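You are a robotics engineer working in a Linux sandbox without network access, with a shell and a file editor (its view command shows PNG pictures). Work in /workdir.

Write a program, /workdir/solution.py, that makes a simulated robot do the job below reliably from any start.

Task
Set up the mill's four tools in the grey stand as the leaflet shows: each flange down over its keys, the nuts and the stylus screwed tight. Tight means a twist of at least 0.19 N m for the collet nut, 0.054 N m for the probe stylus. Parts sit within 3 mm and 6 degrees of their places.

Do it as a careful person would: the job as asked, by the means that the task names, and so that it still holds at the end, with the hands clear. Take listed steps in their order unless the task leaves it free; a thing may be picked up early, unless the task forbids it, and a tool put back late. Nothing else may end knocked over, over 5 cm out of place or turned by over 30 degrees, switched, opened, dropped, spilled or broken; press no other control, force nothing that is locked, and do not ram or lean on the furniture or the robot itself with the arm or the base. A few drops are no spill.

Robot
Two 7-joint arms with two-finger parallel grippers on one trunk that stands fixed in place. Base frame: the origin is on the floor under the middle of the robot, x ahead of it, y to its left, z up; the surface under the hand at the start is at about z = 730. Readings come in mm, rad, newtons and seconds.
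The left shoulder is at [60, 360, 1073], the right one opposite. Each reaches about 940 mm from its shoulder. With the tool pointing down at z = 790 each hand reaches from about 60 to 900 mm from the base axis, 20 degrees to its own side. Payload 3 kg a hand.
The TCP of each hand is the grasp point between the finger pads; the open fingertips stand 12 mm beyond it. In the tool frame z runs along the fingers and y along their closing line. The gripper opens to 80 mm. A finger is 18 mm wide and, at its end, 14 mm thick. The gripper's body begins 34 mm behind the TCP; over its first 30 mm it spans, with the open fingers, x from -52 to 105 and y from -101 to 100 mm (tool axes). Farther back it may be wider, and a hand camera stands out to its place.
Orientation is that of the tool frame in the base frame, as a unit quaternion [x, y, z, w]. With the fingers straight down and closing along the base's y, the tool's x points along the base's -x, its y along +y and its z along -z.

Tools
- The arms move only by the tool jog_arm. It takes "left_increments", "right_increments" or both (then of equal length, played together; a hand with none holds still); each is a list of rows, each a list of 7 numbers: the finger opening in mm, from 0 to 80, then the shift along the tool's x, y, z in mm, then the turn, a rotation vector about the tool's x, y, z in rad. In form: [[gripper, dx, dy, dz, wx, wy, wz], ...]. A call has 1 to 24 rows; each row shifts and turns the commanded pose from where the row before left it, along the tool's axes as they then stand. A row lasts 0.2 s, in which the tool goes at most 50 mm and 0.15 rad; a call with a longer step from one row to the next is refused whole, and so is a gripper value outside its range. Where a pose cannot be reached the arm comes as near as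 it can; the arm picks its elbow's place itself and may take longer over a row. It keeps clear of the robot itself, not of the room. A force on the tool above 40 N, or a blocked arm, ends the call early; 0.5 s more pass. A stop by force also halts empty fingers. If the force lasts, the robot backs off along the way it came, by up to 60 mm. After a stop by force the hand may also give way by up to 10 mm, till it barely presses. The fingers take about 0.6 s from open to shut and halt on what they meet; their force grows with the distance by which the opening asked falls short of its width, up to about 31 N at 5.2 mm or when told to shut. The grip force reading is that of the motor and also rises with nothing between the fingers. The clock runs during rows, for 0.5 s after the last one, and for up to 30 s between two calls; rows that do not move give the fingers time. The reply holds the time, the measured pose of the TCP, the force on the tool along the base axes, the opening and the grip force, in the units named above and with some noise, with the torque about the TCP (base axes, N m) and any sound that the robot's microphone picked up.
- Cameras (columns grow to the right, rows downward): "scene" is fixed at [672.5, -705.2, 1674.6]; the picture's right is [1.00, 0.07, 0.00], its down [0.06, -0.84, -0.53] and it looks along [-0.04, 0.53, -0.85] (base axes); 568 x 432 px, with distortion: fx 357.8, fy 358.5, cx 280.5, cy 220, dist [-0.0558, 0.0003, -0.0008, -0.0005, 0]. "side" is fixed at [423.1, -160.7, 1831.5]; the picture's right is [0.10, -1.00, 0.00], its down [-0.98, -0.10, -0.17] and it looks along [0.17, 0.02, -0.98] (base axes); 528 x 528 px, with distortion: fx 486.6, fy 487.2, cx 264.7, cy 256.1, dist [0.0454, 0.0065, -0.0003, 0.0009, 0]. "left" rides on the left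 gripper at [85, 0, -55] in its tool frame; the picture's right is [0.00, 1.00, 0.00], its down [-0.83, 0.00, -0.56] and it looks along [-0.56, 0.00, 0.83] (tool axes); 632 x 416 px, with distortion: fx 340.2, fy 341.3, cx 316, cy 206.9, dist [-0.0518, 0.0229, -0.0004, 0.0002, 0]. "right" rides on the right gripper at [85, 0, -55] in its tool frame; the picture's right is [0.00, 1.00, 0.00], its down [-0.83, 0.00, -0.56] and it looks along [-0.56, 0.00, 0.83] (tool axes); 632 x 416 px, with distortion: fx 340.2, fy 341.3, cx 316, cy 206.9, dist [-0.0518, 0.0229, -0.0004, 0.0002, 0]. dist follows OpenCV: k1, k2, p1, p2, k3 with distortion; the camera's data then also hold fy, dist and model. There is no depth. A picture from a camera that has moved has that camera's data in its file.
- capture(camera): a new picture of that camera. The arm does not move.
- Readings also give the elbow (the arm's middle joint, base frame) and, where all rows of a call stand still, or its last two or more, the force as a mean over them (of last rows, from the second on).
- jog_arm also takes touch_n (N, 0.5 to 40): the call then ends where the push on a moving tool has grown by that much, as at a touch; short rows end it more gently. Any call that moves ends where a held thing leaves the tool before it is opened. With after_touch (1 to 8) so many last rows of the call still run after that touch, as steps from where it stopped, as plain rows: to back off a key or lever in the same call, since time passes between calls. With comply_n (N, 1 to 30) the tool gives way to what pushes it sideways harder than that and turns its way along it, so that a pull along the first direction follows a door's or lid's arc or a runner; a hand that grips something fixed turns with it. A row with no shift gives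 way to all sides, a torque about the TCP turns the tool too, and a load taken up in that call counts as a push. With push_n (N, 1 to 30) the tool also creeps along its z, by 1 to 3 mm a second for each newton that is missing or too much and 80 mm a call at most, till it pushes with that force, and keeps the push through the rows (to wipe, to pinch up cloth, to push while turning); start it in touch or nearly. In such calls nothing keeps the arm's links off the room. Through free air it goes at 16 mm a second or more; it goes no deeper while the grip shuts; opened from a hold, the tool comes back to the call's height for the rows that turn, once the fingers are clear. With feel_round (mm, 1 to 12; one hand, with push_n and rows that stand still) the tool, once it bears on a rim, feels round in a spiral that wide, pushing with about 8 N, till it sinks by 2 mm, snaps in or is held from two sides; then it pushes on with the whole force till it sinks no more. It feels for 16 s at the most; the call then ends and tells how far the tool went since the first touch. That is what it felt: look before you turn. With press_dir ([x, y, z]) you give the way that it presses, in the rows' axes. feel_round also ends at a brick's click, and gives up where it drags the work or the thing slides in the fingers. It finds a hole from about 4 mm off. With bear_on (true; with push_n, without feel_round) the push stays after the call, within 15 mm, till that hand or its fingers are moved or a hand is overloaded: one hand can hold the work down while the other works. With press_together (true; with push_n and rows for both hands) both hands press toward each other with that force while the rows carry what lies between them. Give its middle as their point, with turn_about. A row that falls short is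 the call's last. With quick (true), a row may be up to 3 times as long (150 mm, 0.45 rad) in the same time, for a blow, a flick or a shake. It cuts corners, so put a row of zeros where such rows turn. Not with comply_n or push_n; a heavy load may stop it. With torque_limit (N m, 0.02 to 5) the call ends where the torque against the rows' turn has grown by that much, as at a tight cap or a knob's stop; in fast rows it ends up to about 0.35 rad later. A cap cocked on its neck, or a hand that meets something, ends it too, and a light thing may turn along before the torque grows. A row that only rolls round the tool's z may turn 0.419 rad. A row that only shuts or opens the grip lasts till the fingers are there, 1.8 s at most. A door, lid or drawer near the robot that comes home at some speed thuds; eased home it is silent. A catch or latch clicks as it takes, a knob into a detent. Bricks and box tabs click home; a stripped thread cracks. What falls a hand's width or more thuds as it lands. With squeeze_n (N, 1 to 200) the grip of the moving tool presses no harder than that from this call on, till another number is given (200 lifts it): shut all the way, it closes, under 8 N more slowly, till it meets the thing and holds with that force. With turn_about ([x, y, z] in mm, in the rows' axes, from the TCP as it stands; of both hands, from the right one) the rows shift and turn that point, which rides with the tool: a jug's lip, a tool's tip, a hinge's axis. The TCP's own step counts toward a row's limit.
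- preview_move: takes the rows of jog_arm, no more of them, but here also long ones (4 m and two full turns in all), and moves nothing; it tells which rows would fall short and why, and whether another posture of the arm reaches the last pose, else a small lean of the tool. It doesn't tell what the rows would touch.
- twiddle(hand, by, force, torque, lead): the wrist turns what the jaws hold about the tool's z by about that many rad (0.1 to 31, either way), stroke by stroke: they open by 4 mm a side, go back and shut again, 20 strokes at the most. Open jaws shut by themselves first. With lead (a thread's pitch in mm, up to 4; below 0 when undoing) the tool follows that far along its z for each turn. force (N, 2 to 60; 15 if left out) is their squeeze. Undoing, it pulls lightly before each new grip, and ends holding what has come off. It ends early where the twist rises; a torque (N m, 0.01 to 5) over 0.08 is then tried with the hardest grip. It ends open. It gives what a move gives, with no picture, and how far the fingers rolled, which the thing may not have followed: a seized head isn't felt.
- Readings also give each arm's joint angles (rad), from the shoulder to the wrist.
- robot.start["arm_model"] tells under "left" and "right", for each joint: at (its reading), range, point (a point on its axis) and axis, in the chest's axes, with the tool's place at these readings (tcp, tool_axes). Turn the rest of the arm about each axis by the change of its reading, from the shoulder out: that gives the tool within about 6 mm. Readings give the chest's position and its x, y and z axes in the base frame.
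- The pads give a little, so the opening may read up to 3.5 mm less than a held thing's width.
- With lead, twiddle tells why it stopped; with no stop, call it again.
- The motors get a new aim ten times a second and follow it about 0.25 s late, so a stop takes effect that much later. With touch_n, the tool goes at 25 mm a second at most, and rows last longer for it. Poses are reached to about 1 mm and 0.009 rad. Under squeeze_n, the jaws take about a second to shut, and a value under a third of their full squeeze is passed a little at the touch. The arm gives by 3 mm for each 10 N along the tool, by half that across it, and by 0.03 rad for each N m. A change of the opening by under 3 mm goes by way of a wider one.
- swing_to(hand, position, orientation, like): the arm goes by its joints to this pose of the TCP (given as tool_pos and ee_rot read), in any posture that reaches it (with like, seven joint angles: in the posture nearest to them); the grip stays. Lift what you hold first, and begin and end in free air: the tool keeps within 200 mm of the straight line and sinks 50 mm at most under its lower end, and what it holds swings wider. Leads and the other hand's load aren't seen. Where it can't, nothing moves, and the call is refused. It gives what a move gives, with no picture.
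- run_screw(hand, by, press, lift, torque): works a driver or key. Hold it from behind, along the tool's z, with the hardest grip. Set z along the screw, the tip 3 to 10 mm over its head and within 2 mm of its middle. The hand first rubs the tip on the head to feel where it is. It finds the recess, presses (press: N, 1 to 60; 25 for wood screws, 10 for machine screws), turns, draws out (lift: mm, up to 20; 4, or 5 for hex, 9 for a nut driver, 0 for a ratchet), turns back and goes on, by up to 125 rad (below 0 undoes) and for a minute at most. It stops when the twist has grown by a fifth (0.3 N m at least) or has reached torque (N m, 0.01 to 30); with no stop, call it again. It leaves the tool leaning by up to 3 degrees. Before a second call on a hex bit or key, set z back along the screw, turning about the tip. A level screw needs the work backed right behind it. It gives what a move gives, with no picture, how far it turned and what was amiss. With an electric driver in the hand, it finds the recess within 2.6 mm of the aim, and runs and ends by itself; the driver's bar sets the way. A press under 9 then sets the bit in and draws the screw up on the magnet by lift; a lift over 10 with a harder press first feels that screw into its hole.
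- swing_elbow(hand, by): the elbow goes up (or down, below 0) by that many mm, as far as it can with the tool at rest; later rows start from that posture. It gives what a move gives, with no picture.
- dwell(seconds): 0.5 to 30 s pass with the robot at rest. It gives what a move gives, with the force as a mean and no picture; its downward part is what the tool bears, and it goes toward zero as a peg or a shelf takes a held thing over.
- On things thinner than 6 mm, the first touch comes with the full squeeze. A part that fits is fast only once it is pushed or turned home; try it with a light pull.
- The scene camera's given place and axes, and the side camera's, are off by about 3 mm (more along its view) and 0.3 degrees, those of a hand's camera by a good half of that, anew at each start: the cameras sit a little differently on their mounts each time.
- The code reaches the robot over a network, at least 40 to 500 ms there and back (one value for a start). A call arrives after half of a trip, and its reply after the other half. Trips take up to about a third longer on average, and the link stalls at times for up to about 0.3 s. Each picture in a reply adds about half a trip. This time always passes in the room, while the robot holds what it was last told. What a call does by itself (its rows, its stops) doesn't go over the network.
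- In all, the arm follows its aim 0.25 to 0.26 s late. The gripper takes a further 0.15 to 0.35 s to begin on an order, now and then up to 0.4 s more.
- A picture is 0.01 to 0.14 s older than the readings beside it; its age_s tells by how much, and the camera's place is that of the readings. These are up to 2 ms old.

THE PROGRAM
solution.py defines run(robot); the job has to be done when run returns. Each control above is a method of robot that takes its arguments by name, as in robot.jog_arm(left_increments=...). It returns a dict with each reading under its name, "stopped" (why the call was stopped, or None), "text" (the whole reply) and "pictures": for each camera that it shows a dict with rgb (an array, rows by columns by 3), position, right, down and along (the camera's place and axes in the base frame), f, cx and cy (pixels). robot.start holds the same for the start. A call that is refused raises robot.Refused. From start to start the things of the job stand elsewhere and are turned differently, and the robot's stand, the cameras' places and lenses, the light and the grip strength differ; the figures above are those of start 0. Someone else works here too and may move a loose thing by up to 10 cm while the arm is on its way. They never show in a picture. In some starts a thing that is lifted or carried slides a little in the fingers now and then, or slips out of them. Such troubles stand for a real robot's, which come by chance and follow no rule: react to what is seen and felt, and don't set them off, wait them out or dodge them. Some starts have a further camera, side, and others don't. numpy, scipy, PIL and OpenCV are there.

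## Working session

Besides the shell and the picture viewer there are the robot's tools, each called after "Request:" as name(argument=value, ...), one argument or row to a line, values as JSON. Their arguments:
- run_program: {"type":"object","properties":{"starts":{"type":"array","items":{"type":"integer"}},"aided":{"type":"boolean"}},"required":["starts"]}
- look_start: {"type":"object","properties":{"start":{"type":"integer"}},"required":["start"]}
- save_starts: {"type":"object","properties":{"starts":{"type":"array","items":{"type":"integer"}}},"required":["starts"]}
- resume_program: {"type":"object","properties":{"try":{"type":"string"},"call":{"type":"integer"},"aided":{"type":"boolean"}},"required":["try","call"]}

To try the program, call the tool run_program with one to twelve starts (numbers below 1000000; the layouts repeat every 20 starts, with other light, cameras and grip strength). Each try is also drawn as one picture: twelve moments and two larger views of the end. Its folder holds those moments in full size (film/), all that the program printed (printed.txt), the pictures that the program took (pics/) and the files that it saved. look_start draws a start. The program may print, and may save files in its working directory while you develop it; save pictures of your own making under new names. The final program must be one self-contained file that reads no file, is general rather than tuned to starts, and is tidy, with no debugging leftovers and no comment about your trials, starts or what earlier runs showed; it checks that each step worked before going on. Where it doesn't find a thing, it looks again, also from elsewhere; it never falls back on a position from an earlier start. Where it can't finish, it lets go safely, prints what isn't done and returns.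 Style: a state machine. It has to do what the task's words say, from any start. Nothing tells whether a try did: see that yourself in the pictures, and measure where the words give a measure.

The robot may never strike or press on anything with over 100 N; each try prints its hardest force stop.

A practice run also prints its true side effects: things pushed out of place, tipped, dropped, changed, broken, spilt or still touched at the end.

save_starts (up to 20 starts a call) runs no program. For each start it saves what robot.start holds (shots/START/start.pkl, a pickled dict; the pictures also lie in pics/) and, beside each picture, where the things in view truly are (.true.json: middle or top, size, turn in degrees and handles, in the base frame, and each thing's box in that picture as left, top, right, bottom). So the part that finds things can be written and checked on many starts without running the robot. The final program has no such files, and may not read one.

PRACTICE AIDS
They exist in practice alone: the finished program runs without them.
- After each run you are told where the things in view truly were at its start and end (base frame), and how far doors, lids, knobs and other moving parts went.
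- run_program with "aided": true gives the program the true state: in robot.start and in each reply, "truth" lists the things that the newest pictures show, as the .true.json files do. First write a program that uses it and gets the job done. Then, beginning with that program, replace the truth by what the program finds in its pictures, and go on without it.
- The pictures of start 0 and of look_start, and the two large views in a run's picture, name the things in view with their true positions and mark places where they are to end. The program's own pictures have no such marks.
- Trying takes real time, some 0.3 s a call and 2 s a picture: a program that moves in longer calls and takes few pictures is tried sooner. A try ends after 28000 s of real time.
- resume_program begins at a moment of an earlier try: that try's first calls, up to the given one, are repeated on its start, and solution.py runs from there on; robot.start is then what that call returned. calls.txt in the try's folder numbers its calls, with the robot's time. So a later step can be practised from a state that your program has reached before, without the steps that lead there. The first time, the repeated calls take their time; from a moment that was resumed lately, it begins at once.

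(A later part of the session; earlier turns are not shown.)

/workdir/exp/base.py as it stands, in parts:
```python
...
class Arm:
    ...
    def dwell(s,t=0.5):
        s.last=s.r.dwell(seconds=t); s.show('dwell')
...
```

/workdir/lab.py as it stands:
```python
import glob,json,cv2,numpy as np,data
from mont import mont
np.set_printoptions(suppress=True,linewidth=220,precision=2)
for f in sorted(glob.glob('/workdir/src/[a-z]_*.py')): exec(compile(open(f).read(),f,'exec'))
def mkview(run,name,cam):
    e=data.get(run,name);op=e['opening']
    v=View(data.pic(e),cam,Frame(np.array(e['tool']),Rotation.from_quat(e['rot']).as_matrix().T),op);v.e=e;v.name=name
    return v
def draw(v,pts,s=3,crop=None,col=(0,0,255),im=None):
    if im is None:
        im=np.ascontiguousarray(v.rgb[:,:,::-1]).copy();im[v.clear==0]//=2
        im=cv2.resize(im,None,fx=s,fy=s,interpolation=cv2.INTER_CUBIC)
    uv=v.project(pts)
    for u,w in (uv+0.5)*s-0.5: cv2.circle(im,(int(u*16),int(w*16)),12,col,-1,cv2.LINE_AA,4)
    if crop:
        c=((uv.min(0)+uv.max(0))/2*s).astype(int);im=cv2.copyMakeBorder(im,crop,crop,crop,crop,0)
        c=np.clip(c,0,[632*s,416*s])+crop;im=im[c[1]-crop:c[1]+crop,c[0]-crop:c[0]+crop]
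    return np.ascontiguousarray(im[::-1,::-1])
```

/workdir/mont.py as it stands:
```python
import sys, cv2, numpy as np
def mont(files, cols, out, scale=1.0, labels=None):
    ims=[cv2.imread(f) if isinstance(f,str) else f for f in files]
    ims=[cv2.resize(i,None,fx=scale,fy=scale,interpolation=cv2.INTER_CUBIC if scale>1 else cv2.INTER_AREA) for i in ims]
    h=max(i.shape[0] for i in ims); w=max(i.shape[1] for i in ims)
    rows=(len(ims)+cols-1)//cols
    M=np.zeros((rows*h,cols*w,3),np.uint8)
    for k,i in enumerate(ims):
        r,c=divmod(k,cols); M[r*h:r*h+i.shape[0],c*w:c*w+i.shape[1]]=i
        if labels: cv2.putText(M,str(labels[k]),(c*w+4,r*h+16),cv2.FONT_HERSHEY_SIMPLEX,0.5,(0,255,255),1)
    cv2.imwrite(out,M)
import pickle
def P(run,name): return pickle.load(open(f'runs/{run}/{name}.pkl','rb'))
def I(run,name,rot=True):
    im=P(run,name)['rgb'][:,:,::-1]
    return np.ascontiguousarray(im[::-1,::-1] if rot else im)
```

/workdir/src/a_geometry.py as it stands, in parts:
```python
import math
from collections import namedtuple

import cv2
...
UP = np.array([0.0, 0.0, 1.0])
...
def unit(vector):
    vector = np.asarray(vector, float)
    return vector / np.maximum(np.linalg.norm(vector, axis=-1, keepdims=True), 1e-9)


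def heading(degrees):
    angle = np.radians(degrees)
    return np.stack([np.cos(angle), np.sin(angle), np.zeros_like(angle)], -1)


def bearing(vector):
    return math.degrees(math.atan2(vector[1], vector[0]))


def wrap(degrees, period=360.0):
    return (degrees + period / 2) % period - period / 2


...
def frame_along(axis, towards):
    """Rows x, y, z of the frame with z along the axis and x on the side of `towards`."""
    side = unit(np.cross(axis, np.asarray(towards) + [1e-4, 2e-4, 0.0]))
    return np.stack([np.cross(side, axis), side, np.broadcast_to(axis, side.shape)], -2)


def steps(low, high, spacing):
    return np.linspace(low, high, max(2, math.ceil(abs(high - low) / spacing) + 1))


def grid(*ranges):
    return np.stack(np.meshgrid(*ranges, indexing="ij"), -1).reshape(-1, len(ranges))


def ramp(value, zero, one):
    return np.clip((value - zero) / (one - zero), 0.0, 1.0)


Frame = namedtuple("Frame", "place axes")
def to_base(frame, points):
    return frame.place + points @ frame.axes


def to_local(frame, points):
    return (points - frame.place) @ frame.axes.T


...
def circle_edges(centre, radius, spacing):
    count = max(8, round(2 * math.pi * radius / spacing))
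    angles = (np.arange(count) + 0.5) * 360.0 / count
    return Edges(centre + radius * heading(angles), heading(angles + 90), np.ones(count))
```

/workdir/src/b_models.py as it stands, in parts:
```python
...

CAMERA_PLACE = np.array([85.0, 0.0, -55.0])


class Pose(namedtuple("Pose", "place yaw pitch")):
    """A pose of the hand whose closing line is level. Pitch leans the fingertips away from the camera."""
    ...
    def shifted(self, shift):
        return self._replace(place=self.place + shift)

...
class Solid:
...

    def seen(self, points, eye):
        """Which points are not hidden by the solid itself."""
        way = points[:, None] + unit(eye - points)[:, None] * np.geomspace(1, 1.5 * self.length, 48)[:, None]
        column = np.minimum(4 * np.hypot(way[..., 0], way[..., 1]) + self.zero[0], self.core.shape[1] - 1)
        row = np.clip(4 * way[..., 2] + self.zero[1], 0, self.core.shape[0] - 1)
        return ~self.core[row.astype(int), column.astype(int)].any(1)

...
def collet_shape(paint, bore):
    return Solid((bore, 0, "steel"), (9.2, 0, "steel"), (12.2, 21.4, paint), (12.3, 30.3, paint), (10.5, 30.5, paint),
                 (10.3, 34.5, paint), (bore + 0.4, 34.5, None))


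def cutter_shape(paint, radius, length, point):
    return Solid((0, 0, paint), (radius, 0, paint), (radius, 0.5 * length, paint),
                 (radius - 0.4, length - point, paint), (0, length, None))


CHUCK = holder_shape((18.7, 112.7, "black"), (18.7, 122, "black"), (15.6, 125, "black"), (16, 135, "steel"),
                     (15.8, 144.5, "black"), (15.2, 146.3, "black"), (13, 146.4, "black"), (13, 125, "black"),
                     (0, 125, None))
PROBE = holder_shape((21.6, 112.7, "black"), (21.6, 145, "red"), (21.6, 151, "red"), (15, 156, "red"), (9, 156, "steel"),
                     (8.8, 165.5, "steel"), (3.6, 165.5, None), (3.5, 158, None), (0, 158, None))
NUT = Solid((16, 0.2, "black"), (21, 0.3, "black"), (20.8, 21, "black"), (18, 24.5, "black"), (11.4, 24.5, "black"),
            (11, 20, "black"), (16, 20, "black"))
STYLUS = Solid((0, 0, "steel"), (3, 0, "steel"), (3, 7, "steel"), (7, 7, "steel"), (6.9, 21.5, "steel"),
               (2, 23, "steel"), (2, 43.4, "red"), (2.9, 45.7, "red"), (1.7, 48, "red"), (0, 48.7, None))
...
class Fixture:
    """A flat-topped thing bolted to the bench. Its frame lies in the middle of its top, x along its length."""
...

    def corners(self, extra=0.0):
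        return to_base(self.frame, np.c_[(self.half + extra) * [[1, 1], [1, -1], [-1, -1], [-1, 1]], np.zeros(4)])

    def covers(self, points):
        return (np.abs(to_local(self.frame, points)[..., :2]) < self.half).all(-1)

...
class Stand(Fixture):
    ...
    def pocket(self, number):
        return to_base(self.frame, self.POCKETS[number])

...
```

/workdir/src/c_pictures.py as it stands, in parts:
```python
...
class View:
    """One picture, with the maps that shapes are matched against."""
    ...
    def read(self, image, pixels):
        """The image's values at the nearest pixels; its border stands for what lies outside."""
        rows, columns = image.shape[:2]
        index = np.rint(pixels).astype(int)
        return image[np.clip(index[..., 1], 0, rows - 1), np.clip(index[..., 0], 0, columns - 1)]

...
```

```bash
cd /workdir && grep -n "start\|roll\|centre\|check" runs/011_start1/printed.txt | cut -c1-215 | sed -n '1,22p'; grep -n "Y_\|start " runs/011_start1/printed.txt | cut -c1-200| tail -8; tail -28 runs/011_start1/printed.txt | cut -c1-200 | head -20
```

```text
32:  68.3 roll [670.9 -66.8 878.4] err [0. 0. 0.] [0. 0. 0.] yaw -18 F [-1.1, -2.1, -7.8] T [-0.01, 0.04, 0.31] op 31.0 j7 0.792 
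77: 127.1 roll [ 671.  -230.6  877.9] err [0. 0. 0.] [0. 0. 0.] yaw -18 F [-0.3, -3.8, -5.1] T [-0.13, 0.01, 0.42] op 30.7 j7 0.531 
203: 343.6 start [670.  -66.  903.9] err [0. 0. 0.] [0. 0. 0.] yaw 40 F [-4.2, -3.6, 1.1] T [0.03, 0.03, 0.07] op 41.6 j7 -0.173 
204:   TRUE N0_start collet nut [671.0, -65.0, 891.0] -136.0 1 [878.0, 904.0]
205:   TRUE N0_start collet nut [607.0, -512.0, 766.0] -90.0 0 [754.0, 779.0]
206:   TRUE N0_start collet nut [622.0, -581.0, 766.0] -86.0 0 [754.0, 779.0]
208: 348.0 roll [670.1 -65.8 904.2] err [0.1 0.2 0.3] [ 1. -5.  4.] yaw 190 F [0.6, 0.1, 0.9] T [0.02, 0.0, 0.01] op 51.7 j7 -2.587 
209: 349.0 centre [670.2 -65.1 903. ] err [0.2 1.3 0. ] [ 3. -6. -0.] yaw 190 F [0.7, 0.3, -0.2] T [-0.01, -0.01, 0.02] op 51.7 j7 -2.587 
211: 354.9 roll [670.4 -66.1 901.9] err [ 0.4  0.3 -1.1] [ 1.  2. -9.] yaw -80 F [-3.8, -1.9, -0.1] T [-0.01, -0.03, 0.01] op 41.6 j7 1.768 
216: 360.5 roll [670.8 -65.7 902.9] err [ 0.8  0.7 -0.1] [2. 0. 6.] yaw 190 F [0.9, -1.0, 0.6] T [-0.01, 0.01, -0.02] op 51.7 j7 -2.592 
217: 361.5 centre [670.8 -65.5 903.2] err [0.8 0.9 0.2] [ 4.  0. -4.] yaw 190 F [-0.8, -0.2, -0.4] T [0.02, 0.01, 0.0] op 51.7 j7 -2.585 
219: 367.4 roll [670.4 -65.5 902.5] err [ 0.4  0.9 -0.5] [ 1.  2. -6.] yaw -80 F [-3.9, -2.2, 0.8] T [0.03, -0.07, -0.04] op 41.2 j7 1.77 
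221: 372.4 roll [671.8 -65.7 902.5] err [ 1.8  0.7 -0.5] [4. 0. 2.] yaw 190 F [-0.8, 0.1, 0.1] T [0.01, 0.02, -0.02] op 51.5 j7 -2.588 
222: 373.5 centre [671.1 -65.  902.9] err [ 1.1  1.4 -0.1] [ 4. -4. -2.] yaw 190 F [0.3, 0.2, 0.3] T [-0.01, -0.02, 0.02] op 51.5 j7 -2.583 
224: 378.9 roll [670.  -65.3 901.8] err [ 0.   1.1 -1.2] [ 0.  0. -3.] yaw -80 F [-1.3, -2.3, -0.6] T [-0.01, 0.13, -0.04] op 41.4 j7 1.772 
226: 383.4 roll [670.1 -65.3 903. ] err [0.1 1.1 0. ] [ 1. -8.  4.] yaw 190 F [-0.6, 0.2, 0.2] T [0.0, 0.0, 0.0] op 51.7 j7 -2.583 
227: 384.4 centre [670.5 -64.9 902.6] err [ 0.5  1.5 -0.4] [ 3. -6. -6.] yaw 190 F [0.8, 0.8, 0.2] T [-0.01, 0.02, -0.03] op 51.7 j7 -2.574 
229: 390.5 roll [670.4 -66.  901.9] err [ 0.4  0.4 -1.1] [ 2. -1. -6.] yaw -80 F [-2.2, -2.9, -0.9] T [-0.03, 0.0, -0.03] op 41.3 j7 1.772 
234: 395.7 roll [671.4 -65.1 903.4] err [1.4 1.3 0.4] [ 3. -8. -4.] yaw 190 F [-0.5, 0.1, -0.4] T [-0.04, 0.0, -0.02] op 52.2 j7 -2.58 
235: 396.6 centre [671.5 -65.  903.4] err [1.5 1.4 0.4] [ 3. -6. -6.] yaw 190 F [-0.5, 0.3, 0.4] T [-0.02, -0.02, -0.03] op 52.2 j7 -2.576 
237: 402.5 roll [670.5 -67.  902.1] err [ 0.5 -0.6 -0.9] [ -3.  -3. -13.] yaw -80 F [-3.3, -4.0, 1.2] T [0.05, 0.03, 0.01] op 40.5 j7 1.778 
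239: 407.8 roll [671.2 -66.  902.9] err [ 1.2  0.4 -0.1] [ 1. -6. -0.] yaw 190 F [-0.6, -0.3, 0.5] T [0.01, -0.01, -0.01] op 52.6 j7 -2.581 
370:   TRUE N2_start collet nut [670.0, -149.0, 884.0] -40.0 0 [872.0, 897.0]
371:   TRUE N2_start collet nut [623.0, -581.0, 766.0] -86.0 0 [754.0, 779.0]
505:   TRUE Y_pre probe stylus [667.0, -578.0, 771.0] -90.0 0 [747.0, 796.0]
513:   TRUE Y_held probe stylus [670.0, -312.0, 932.0] 0.0 1 [908.0, 957.0]
515: 817.0 start [ 670.1 -312.2  918.5] err [0. 0. 0.] [0. 0. 0.] yaw -80 F [-3.2, 0.6, 1.5] T [-0.04, 0.0, -0.04] op 12.7 j7 1.401 
516:   TRUE Y_start probe stylus [670.0, -313.0, 921.0] -169.0 0 [896.0, 945.0]
538:   TRUE Y_tight touch probe [670.0, -313.0, 818.0] -90.0 0 [735.0, 901.0]
539:   TRUE Y_tight probe stylus [670.0, -313.0, 919.0] -18.0 0 [894.0, 943.0]
 848.5 grip 0 [ 670.9 -313.6  917.8] err [ 0.9 -1.2 -0.7] [1. 6. 4.] yaw 190 F [-0.7, 1.5, 0.4] T [0.01, 0.0, 0.03] op 12.9 j7 -3.053 
 852.7 roll [ 670.3 -313.2  917.4] err [ 0.3 -0.8 -1.1] [ 3.  0. -0.] yaw -90 F [0.5, -0.1, 0.5] T [-0.02, -0.01, -0.01] op 13.0 j7 1.566 
 854.4 grip 24 [ 670.3 -313.2  917.4] err [ 0.3 -0.8 -1.1] [3. 0. 3.] yaw -90 F [-0.3, -0.2, -0.3] T [0.01, -0.03, 0.01] op 24.0 j7 1.564 
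 857.8 roll [ 671.1 -313.1  917.5] err [ 1.1 -0.7 -1. ] [-4. -0.  8.] yaw 190 F [-0.9, 0.2, 0.9] T [-0.02, 0.02, -0.01] op 24.0 j7 -3.047 
 858.8 centre [ 671.1 -313.4  917.5] err [ 1.1 -1.  -1. ] [-4. -0.  2.] yaw 190 F [-0.1, 0.3, 0.3] T [0.0, 0.04, 0.0] op 24.0 j7 -3.042 
 860.3 grip 0 [ 671.1 -313.5  917.5] err [ 1.1 -1.1 -1. ] [-2. -0.  2.] yaw 190 F [0.3, -0.8, -0.4] T [0.05, -0.01, 0.02] op 12.6 j7 -3.044 
 862.7 roll [ 670.1 -313.2  917.5] err [0. 0. 0.] [0. 0. 0.] yaw 81 F [-0.1, 0.1, 0.3] T [-0.02, -0.04, -0.01] op 12.7 j7 -1.253 ['stopped in row 8 (right hand): the torque grew by the amount asked; t
   TRUE Y_tight touch probe [670.0, -313.0, 818.0] -90.0 0 [735.0, 901.0]
   TRUE Y_tight probe stylus [670.0, -313.0, 919.0] -18.0 0 [894.0, 943.0]
 864.4 grip 30 [ 670.1 -313.3  917.5] err [ 0.  -0.1  0. ] [0. 0. 0.] yaw 81 F [0.4, -0.3, 0.2] T [0.0, 0.02, 0.04] op 29.9 j7 -1.251 
 865.8 go [ 669.8 -312.6  998.5] err [-0.2 -0.2 -1.5] [0. 0. 0.] yaw 81 F [1.0, -0.8, 0.0] T [0.0, 0.03, -0.01] op 29.9 j7 -1.279 
 868.8 go [ 619.2 -187.7 1000.1] err [-0.8  1.3  0.1] [-2. -2.  0.] yaw 0 F [-0.4, 0.0, 0.5] T [0.0, 0.02, 0.03] op 29.9 j7 0.333 
   TRUE end collet chuck [670.0, -149.0, 808.0] -91.0 0 [735.0, 882.0]
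   TRUE end large collet [670.0, -66.0, 878.0] -90.0 0 [860.0, 895.0]
   TRUE end end mill [670.0, -66.0, 897.0] -150.0 0 [860.0, 934.0]
   TRUE end collet chuck [670.0, -66.0, 808.0] -91.0 0 [735.0, 882.0]
   TRUE end medium collet [669.0, -149.0, 878.0] -91.0 0 [860.0, 895.0]
   TRUE end chamfer mill [670.0, -149.0, 895.0] -151.0 0 [860.0, 930.0]
   TRUE end collet chuck [670.0, -231.0, 808.0] -90.0 0 [735.0, 882.0]
   TRUE end small collet [670.0, -230.0, 878.0] 150.0 0 [860.0, 895.0]
```

```bash
cd /workdir && cat > src/e_world.py <<'E'


# ---------------------------------------------------------------- the job's parts

class Kind(NamedTuple):
    """What there is to know about a sort of part. Heights on the part count from its foot."""
    name: str
    solid: Solid
    sink: float          # how deep it stands in the rack or tray
    grip: float          # height of the TCP for a grip from above
    width: float         # width at that grip
    body: tuple          # span of heights that a leaning hand may grip
    mouth: float         # heights of its foot above the stand's top: where it enters its place,
    touch: float         # where it comes to rest,
    seat: float          # and where it ends
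    hidden: float        # how much of it is then out of sight
    twist: float = 0.0   # N m that it is tightened with


def holder_kind(name, solid, width):
    return Kind(name, solid, 87, 141, width, (87, 113), 0, -87, -87, 87)


def collet_kind(paint, bore):
    return Kind(f"{paint} collet", collet_shape(paint, bore), 8, 35, 25, (21, 31), 60, 38, 38, 22.5)


def cutter_kind(name, paint, width, length, point):
    solid = cutter_shape(paint, width / 2, length, point)
    return Kind(name, solid, 20, length - 10, width, (30, length - point), 73, 38, 38, 35)


CHUCK_KIND, PROBE_KIND = holder_kind("chuck", CHUCK, 31.5), holder_kind("probe", PROBE, 43.5)
HOLDERS = (CHUCK_KIND, PROBE_KIND)
COLLETS = (collet_kind("red", 8), collet_kind("green", 6), collet_kind("blue", 4))
CUTTERS = (cutter_kind("end mill", "gold", 16, 74, 0.5), cutter_kind("chamfer mill", "black", 12, 70, 5.5),
           cutter_kind("drill", "steel", 8, 80, 2.6))
NUT_KIND = Kind("nut", NUT, 0, 25, 42, (1, 21), 73, 59, 50, 0, twist=0.32)
STYLUS_KIND = Kind("stylus", STYLUS, 7, 22, 14, (7, 21.5), 79, 77, 72, 7, twist=0.085)

# The leaflet's steps, as (kind of part, pocket).
LEAFLET = ([(CHUCK_KIND, pocket) for pocket in range(3)] + [(PROBE_KIND, 3)]
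           + [(kind, pocket) for row in (COLLETS, CUTTERS, [NUT_KIND] * 3) for pocket, kind in enumerate(row)]
           + [(STYLUS_KIND, 3)])


class Part:
    """One part and where it was last seen. `foot` is None while its place is not known."""

    def __init__(self, kind):
        self.kind, self.solid = kind, kind.solid
        self.foot, self.axis, self.floor = None, UP, -1
        self.slot = 0.0
        self.pocket = None

    def seen_as(self, sighting):
        self.foot, self.axis, self.floor = sighting.foot, sighting.axis, sighting.floor

    def at(self, height):
        return self.foot + height * self.axis

    @property
    def middle(self):
        """The middle of what can be seen of it."""
        return self.at((self.solid.length + max(self.floor, 0)) / 2)

    def skin(self, spacing):
        return to_base(Frame(self.foot, frame_along(self.axis, heading(0))), self.solid.skin(spacing))


# ---------------------------------------------------------------- room to move

@functools.lru_cache(maxsize=None)
def hand_skin(opening):
    """Points on the outside of the hand and wrist, in the tool's frame."""
    def slab(xs, ys, z, filled=False):
        points = grid(steps(*xs, 2.5), steps(*ys, 2.5), [z])
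        return points if filled else points[np.isin(points[:, 0], xs) | np.isin(points[:, 1], ys)]

    slabs = []
    for z in steps(12, -34, 2.5):
        thickness = 14 + 13 * ramp(z, 2, -22)
        slabs += [slab((-9, 9), (side * opening / 2, side * (opening / 2 + thickness)), z, z == 12) for side in (-1, 1)]
    for z in steps(-34, -100, 2.5):
        half = 18.5 + 13 * ramp(z, -34, -85)
        slabs.append(slab((-half, half), (-102, 102), z, z == -34))
    for xs, front, back in (((-52, -25), -43, -80), ((70, 107), -45, -95), ((25, 70), -58, -95)):
        slabs += [slab(xs, (-18, 18), z, z == front) for z in steps(front, back, 2.5)]
    slabs += [circle_edges(z * UP, 48 + 17 * ramp(z, -130, -170), 5).points for z in steps(-100, -320, 5)]
    return np.concatenate(slabs)


def underside(points, pitch):
    """The lowest of these tool-frame points over each small square, for a hand at yaw 0 and this pitch."""
    points = points @ Pose(0, 0, pitch).axes
    points = points[points[:, 2].argsort()]
    return points[np.unique(np.rint(points[:, :2] / 2.5) @ [1000, 1], return_index=True)[1]]


@functools.lru_cache(maxsize=None)
def hand_underside(opening, pitch):
    return underside(hand_skin(opening), pitch)


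class Relief:
    """The height of whatever stands on each square millimetre of the bench."""
    CORNER = np.array(AREA)[:, 0]

    def __init__(self, heights):
        self.heights = heights

    @classmethod
    def cells(cls, points):
        cells = np.clip(np.rint(points[..., :2] - cls.CORNER), 0, np.ptp(AREA, axis=1) - 1).astype(int)
        return cells[..., 0], cells[..., 1]

    def at(self, points):
        return self.heights[self.cells(points)]

    def widened(self, margin):
        reach = np.arange(-int(margin), int(margin) + 1)
        return Relief(cv2.dilate(self.heights, (np.hypot(*np.meshgrid(reach, reach)) <= margin).astype(np.uint8)))

    def add(self, part):
        points = part.skin(0.7)
        np.maximum.at(self.heights, self.cells(points), points[:, 2])
        return self

    def lowest(self, pose, opening, load=None):
        """How low the TCP may go over the pose's spot. `load` is the tool-frame skin of what is held."""
        points = hand_underside(round(opening), round(pose.pitch))
        if load is not None:
            points = np.concatenate([points, load @ Pose(0, 0, pose.pitch).axes])
        points = points @ np.array([heading(pose.yaw), heading(pose.yaw + 90), UP])
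        return float((self.at(pose.place + points) - points[:, 2]).max())

    def room(self, pose, opening, load=None):
        return pose.place[2] - self.lowest(pose, opening, load)

    def hides(self, point, eye):
        way = point + unit(eye - point) * steps(10, 200, 4)[:, None]
        return bool((self.at(way) > way[:, 2] + 1).any())


class World:
    """The bench with its fixtures and parts."""

    def __init__(self):
        self.bench = 730.0
        self.stand, self.rack, self.tray = Stand(), Fixture("gold", 84, 80, 92), Fixture("white", 94, 92, 24)
        self.parts = [Part(kind) for kind, _ in LEAFLET]

    @property
    def fixtures(self):
        return [fixture for fixture in (self.tray, self.rack, self.stand) if fixture.frame is not None]

    def home(self, kind):
        return self.rack if kind in HOLDERS else self.tray

    def surface(self, points):
        """The points dropped onto the fixture or the bench under them."""
        heights = np.full(points.shape[:-1], self.bench)
        for fixture in self.fixtures:
            heights = np.where(fixture.covers(points), fixture.frame.place[2], heights)
        return np.concatenate([points[..., :2], heights[..., None]], -1)

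    def relief(self, without=None):
        relief = Relief(np.full(np.ptp(AREA, axis=1).astype(int), self.bench, np.float32))
        for fixture in self.fixtures:
            feet = [(fixture.corners((14, 0)), self.bench + 7)] if fixture is not self.tray else []
            for corners, height in feet + [(fixture.corners(), fixture.frame.place[2])]:
                cv2.fillConvexPoly(relief.heights, np.stack(Relief.cells(corners)[::-1], 1).astype(np.int32), height)
        for part in self.parts:
            if part is not without and part.foot is not None:
                relief.add(part)
        return relief

    def taken(self, sighting, part):
        """Whether the sighting lies where another part is known to be."""
        middle = sighting.foot + sighting.axis * (part.solid.length + max(sighting.floor, 0)) / 2
        for other in self.parts:
            if other is not part and other.foot is not None:
                along = np.clip((middle - other.foot) @ other.axis, 0, other.solid.length)
                if np.linalg.norm(middle - other.at(along)) < other.solid.radius * 0.8 + 2:
                    return True
        return False

    def lane(self, point):
        """The point of the free strip in front of the stand that lies nearest to this one."""
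        local = to_local(self.stand.frame, point)
        return to_base(self.stand.frame, np.array([local[0], 115 * np.sign(to_local(self.stand.frame, SHOULDER)[1]), 0]))
E
cat > src/f_arm.py <<'E'


# ---------------------------------------------------------------- the arm

class Trouble(Exception):
    """A step did not go as planned."""


class Dropped(Trouble):
    """The held part has left the fingers."""


def between(start, end, stride, turn=8.0):
    """Poses from just after `start` to `end`, at most `stride` mm and `turn` degrees apart."""
    shift, yaw, pitch = end.place - start.place, end.yaw - start.yaw, end.pitch - start.pitch
    count = max(1, math.ceil(max(np.linalg.norm(shift) / stride, math.hypot(yaw, pitch) / turn)))
    return [Pose(start.place + share * shift, start.yaw + share * yaw, start.pitch + share * pitch)
            for share in np.arange(1, count + 1) / count]


def rows_through(frame, poses, grip):
    rows = []
    for pose in poses:
        turn = Rotation.from_matrix(frame.axes @ pose.axes.T).as_rotvec()
        rows.append([round(float(value), 6) for value in (grip, *to_local(frame, pose.place), *turn)])
        frame = pose
    return rows


def yaw_range(place):
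    """The yaws that the right wrist can take over this place."""
    middle = bearing(place - SHOULDER) + 42
    return middle - 146, middle + 146


class Arm:
    """One arm. `aim` is its commanded pose, which rows count from; `frame` is the measured one."""
    STOPS = (("left the tool", "lost"), ("as much as was asked", "touch"), ("torque grew", "twist"))

    def __init__(self, robot, side):
        self.robot, self.side, self.reply = robot, side, robot.start
        self.grip, self.holding = 80.0, False
        self.aim, self.yaw = self.frame, 0.0

    def reading(self, name):
        return np.array(self.reply[f"{self.side}_{name}"], float)

    @property
    def frame(self):
        return Frame(self.reading("tool_pos"), Rotation.from_quat(self.reading("ee_rot")).as_matrix().T)

    @property
    def opening(self):
        return float(self.reading("opening"))

    @property
    def pose(self):
        axes = self.aim.axes
        pitch = round(math.degrees(math.atan2(-axes[0, 2], -axes[2, 2])), 6)
        return Pose(self.aim.place, self.yaw + wrap(bearing(axes[1]) - 90 - self.yaw), pitch)

    def jog(self, rows, **options):
        """Plays rows. Returns None, or why they ended early: lost, touch, twist or blocked."""
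        self.reply = self.robot.jog_arm(**{f"{self.side}_increments": rows}, **options)
        if self.reply["stopped"] is None and "out of reach" not in self.reply["text"]:
            return None
        return next((name for words, name in self.STOPS if words in self.reply["text"]), "blocked")

    def play(self, poses, about=None, **options):
        """Goes through the poses, a row each. `about` is a tool-frame point that the rows only turn around."""
        for first in range(0, len(poses), 24):
            batch, start = poses[first:first + 24], self.aim
            rows = rows_through(start, batch, self.grip)
            if about is not None:
                rows = [[row[0], 0.0, 0.0, 0.0, *row[4:]] for row in rows]
                options["turn_about"] = [float(value) for value in about]
            stop = self.jog(rows, **options)
            self.aim, self.yaw = batch[-1], batch[-1].yaw
            if stop or "push_n" in options:
                now = self.frame
                self.aim, self.yaw = now, max(batch, key=lambda pose: (pose.axes * now.axes).sum()).yaw
                if stop == "touch":
                    way = [start] + batch
                    k = min(range(len(batch)), key=lambda k: np.linalg.norm(way[k].place + way[k + 1].place - 2 * now.place))
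                    line = unit(way[k + 1].place - way[k].place)
                    self.aim = batch[k].shifted(line * ((now.place - batch[k].place) @ line))
            self.check_hold(stop)
            if stop:
                return stop
        return None

    def check_hold(self, stop):
        if self.holding and stop == "lost":
            self.jog([[0.0] * 7])
        if self.holding and self.opening < 2.5:
            self.holding = False
            raise Dropped("it slipped out of the fingers")

    def move(self, poses, **options):
        """As play, for a way that should be free."""
        stop = self.play(poses, **options)
        if stop:
            raise Trouble(f"the arm was stopped ({stop})")

    def feel(self, pose, force, stride=5.0):
        """Goes slowly to the pose. True if it touches something on the way."""
        stop = self.play(between(self.pose, pose, stride), touch_n=force)
        if stop not in (None, "touch"):
            raise Trouble(f"the arm was stopped ({stop})")
        return stop == "touch"

    def settle(self):
        """Takes the measured place as the commanded one; right only after a slow move through free air."""
        self.aim = Frame(self.frame.place, self.aim.axes)

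    def open(self, opening):
        self.grip, self.holding = float(min(opening, 80)), False
        self.jog([[self.grip] + [0.0] * 6])

    def shut(self):
        self.grip = 0.0
        self.jog([[0.0] * 7])
        self.holding = self.opening > 2.5

    def twist(self):
        """The torque about the vertical, averaged over a short rest."""
        readings = [self.reading("ft_torque")[2]]
        for _ in range(2):
            self.reply = self.robot.dwell(seconds=0.5)
            readings.append(self.reading("ft_torque")[2])
        return float(np.mean(readings))

    def can_reach(self, *poses):
        way = [self.pose]
        for pose in poses:
            way += between(way[-1], pose, 400, 60)
        try:
            reply = self.robot.preview_move(**{f"{self.side}_increments": rows_through(self.aim, way[1:], self.grip)})
        except self.robot.Refused:
            return False
        return "fall short" not in reply["text"]

    def look(self, camera):
        self.reply = self.robot.capture(camera=self.side)
        return View(self.reply["pictures"][self.side], camera, self.frame, self.opening)
E
python - <<'E'
s=open('/workdir/src/a_geometry.py').read()
s=s.replace("import math\nfrom collections import namedtuple\n","import functools\nimport math\nfrom collections import namedtuple\nfrom typing import NamedTuple\n")
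open('/workdir/src/a_geometry.py','w').write(s)
s=open('/workdir/src/b_models.py').read()
s=s.replace("CAMERA_PLACE = np.array([85.0, 0.0, -55.0])\n","SHOULDER = np.array([60.0, -360.0, 1073.0])\nCAMERA_PLACE = np.array([85.0, 0.0, -55.0])\n")
s=s.replace('''    def seen(self, points, eye):''','''    @functools.lru_cache(maxsize=None)
    def skin(self, spacing):
        """Points all over the surface."""
        rings = [corner + share * side for corner, side in zip(self.corners, self.sides)
                 for share in steps(0, 1, spacing / np.linalg.norm(side))[:-1]]
        return np.concatenate([circle_edges(height * UP, radius, spacing).points for radius, height in rings])

    def seen(self, points, eye):''')
s=s.replace("def corners(self, extra=0.0):","def corners(self, extra=(0, 0)):")
open('/workdir/src/b_models.py','w').write(s)
E
cat > t_room.py <<'E'
from lab import *
import time
W=World()
W.stand.frame=Frame(np.array([670,-189.7,822.]),frame_along(UP,heading(-90)));W.rack.frame=Frame(np.array([600,132,822.]),frame_along(UP,heading(90)));W.tray.frame=Frame(np.array([604,-512,754.]),frame_along(UP,heading(90)))
for p,(k,n) in zip(W.parts,LEAFLET):
    if k is not STYLUS_KIND: p.foot=W.stand.pocket(n)+k.seat*UP
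t=time.time();R=W.relief();print(time.time()-t);t=time.time();R12=R.widened(12);print(time.time()-t)
for m in (1,2):
  Rm=R.widened(m)
  for n in range(3):
    print(n,'lowest',[round(Rm.lowest(Pose(W.stand.pocket(n),y,0),52),1) for y in range(-90,200,20)])
  for n in (0,1,2):
   for P in (-25,-30,-35,-40,30,40):
    o=''
    for y in range(-120,200,10):
        p=Pose(0,y,P);p=p._replace(place=W.stand.pocket(n)+67*UP-8*p.axes[2]);r=Rm.room(p,52);o+='#' if r>2 else '+' if r>0.5 else '.'
    print(m,n,P,o)
t=time.time();[Rm.room(p,52) for _ in range(100)];print((time.time()-t)/100,len(hand_underside(52,-30)))
E
python t_room.py
```

```text
0.08585596084594727
0.027754545211791992
0 lowest [900.0, 900.0, 900.0, 900.0, 900.0, 900.0, 900.0, 900.0, 900.0, 900.0, 900.0, 900.0, 900.0, 900.0, 900.0]
1 lowest [895.5, 896.0, 895.5, 895.5, 905.6, 905.6, 896.0, 895.1, 896.0, 896.0, 896.0, 895.1, 896.0, 905.6, 905.6]
2 lowest [905.6, 906.0, 905.6, 905.6, 905.6, 906.0, 906.0, 905.3, 906.0, 906.0, 906.0, 905.3, 906.0, 906.0, 905.6]
1 0 -25 ................................
1 0 -30 ................................
1 0 -35 ++...++#....+++#+#+#+++#+#+#+++.
1 0 -40 ...........+###################+
1 0 30 ................................
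1 0 40 #############+...............+##
1 1 -25 ##...###.........###...###......
1 1 -30 ##...##..........###...###......
1 1 -35 .#...#......+......#...#......+.
1 1 -40 ............#.................#.
1 1 30 #.....##..........#.....#.......
1 1 40 ............#.................#.
1 2 -25 ................................
1 2 -30 ..###..#+.++....+.##...........#
1 2 -35 ##...########....+##...###....##
1 2 -40 #.....#######+...............+##
1 2 30 #............##.##.......#+.++..
1 2 40 ...........+#######.....#######+
0 lowest [900.0, 900.0, 900.0, 900.0, 900.0, 900.0, 900.0, 900.0, 900.0, 900.0, 900.0, 900.0, 900.0, 900.0, 900.0]
1 lowest [896.0, 896.0, 896.0, 896.0, 906.0, 906.0, 896.0, 896.0, 896.0, 896.0, 896.0, 896.0, 896.0, 906.0, 906.0]
2 lowest [906.0, 906.0, 906.0, 906.0, 906.0, 906.0, 906.0, 906.0, 906.0, 906.0, 906.0, 906.0, 906.0, 906.0, 906.0]
2 0 -25 ................................
2 0 -30 ................................
2 0 -35 .......+.......+.+.........+....
2 0 -40 ............###################.
2 0 30 ................................
2 0 40 #############.................##
2 1 -25 ##...###.........###...###......
2 1 -30 ##...##..........###...###......
2 1 -35 .#...#..........................
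2 1 -40 ............#.................#.
2 1 30 #.....##..........#.....#.......
2 1 40 ............#.................#.
2 2 -25 ................................
2 2 -30 ................................
2 2 -35 ##...########....+##...##+....##
2 2 -40 #.....#######.................##
2 2 30 ................................
2 2 40 ............#######.....#######.
0.0001437067985534668 4910
```

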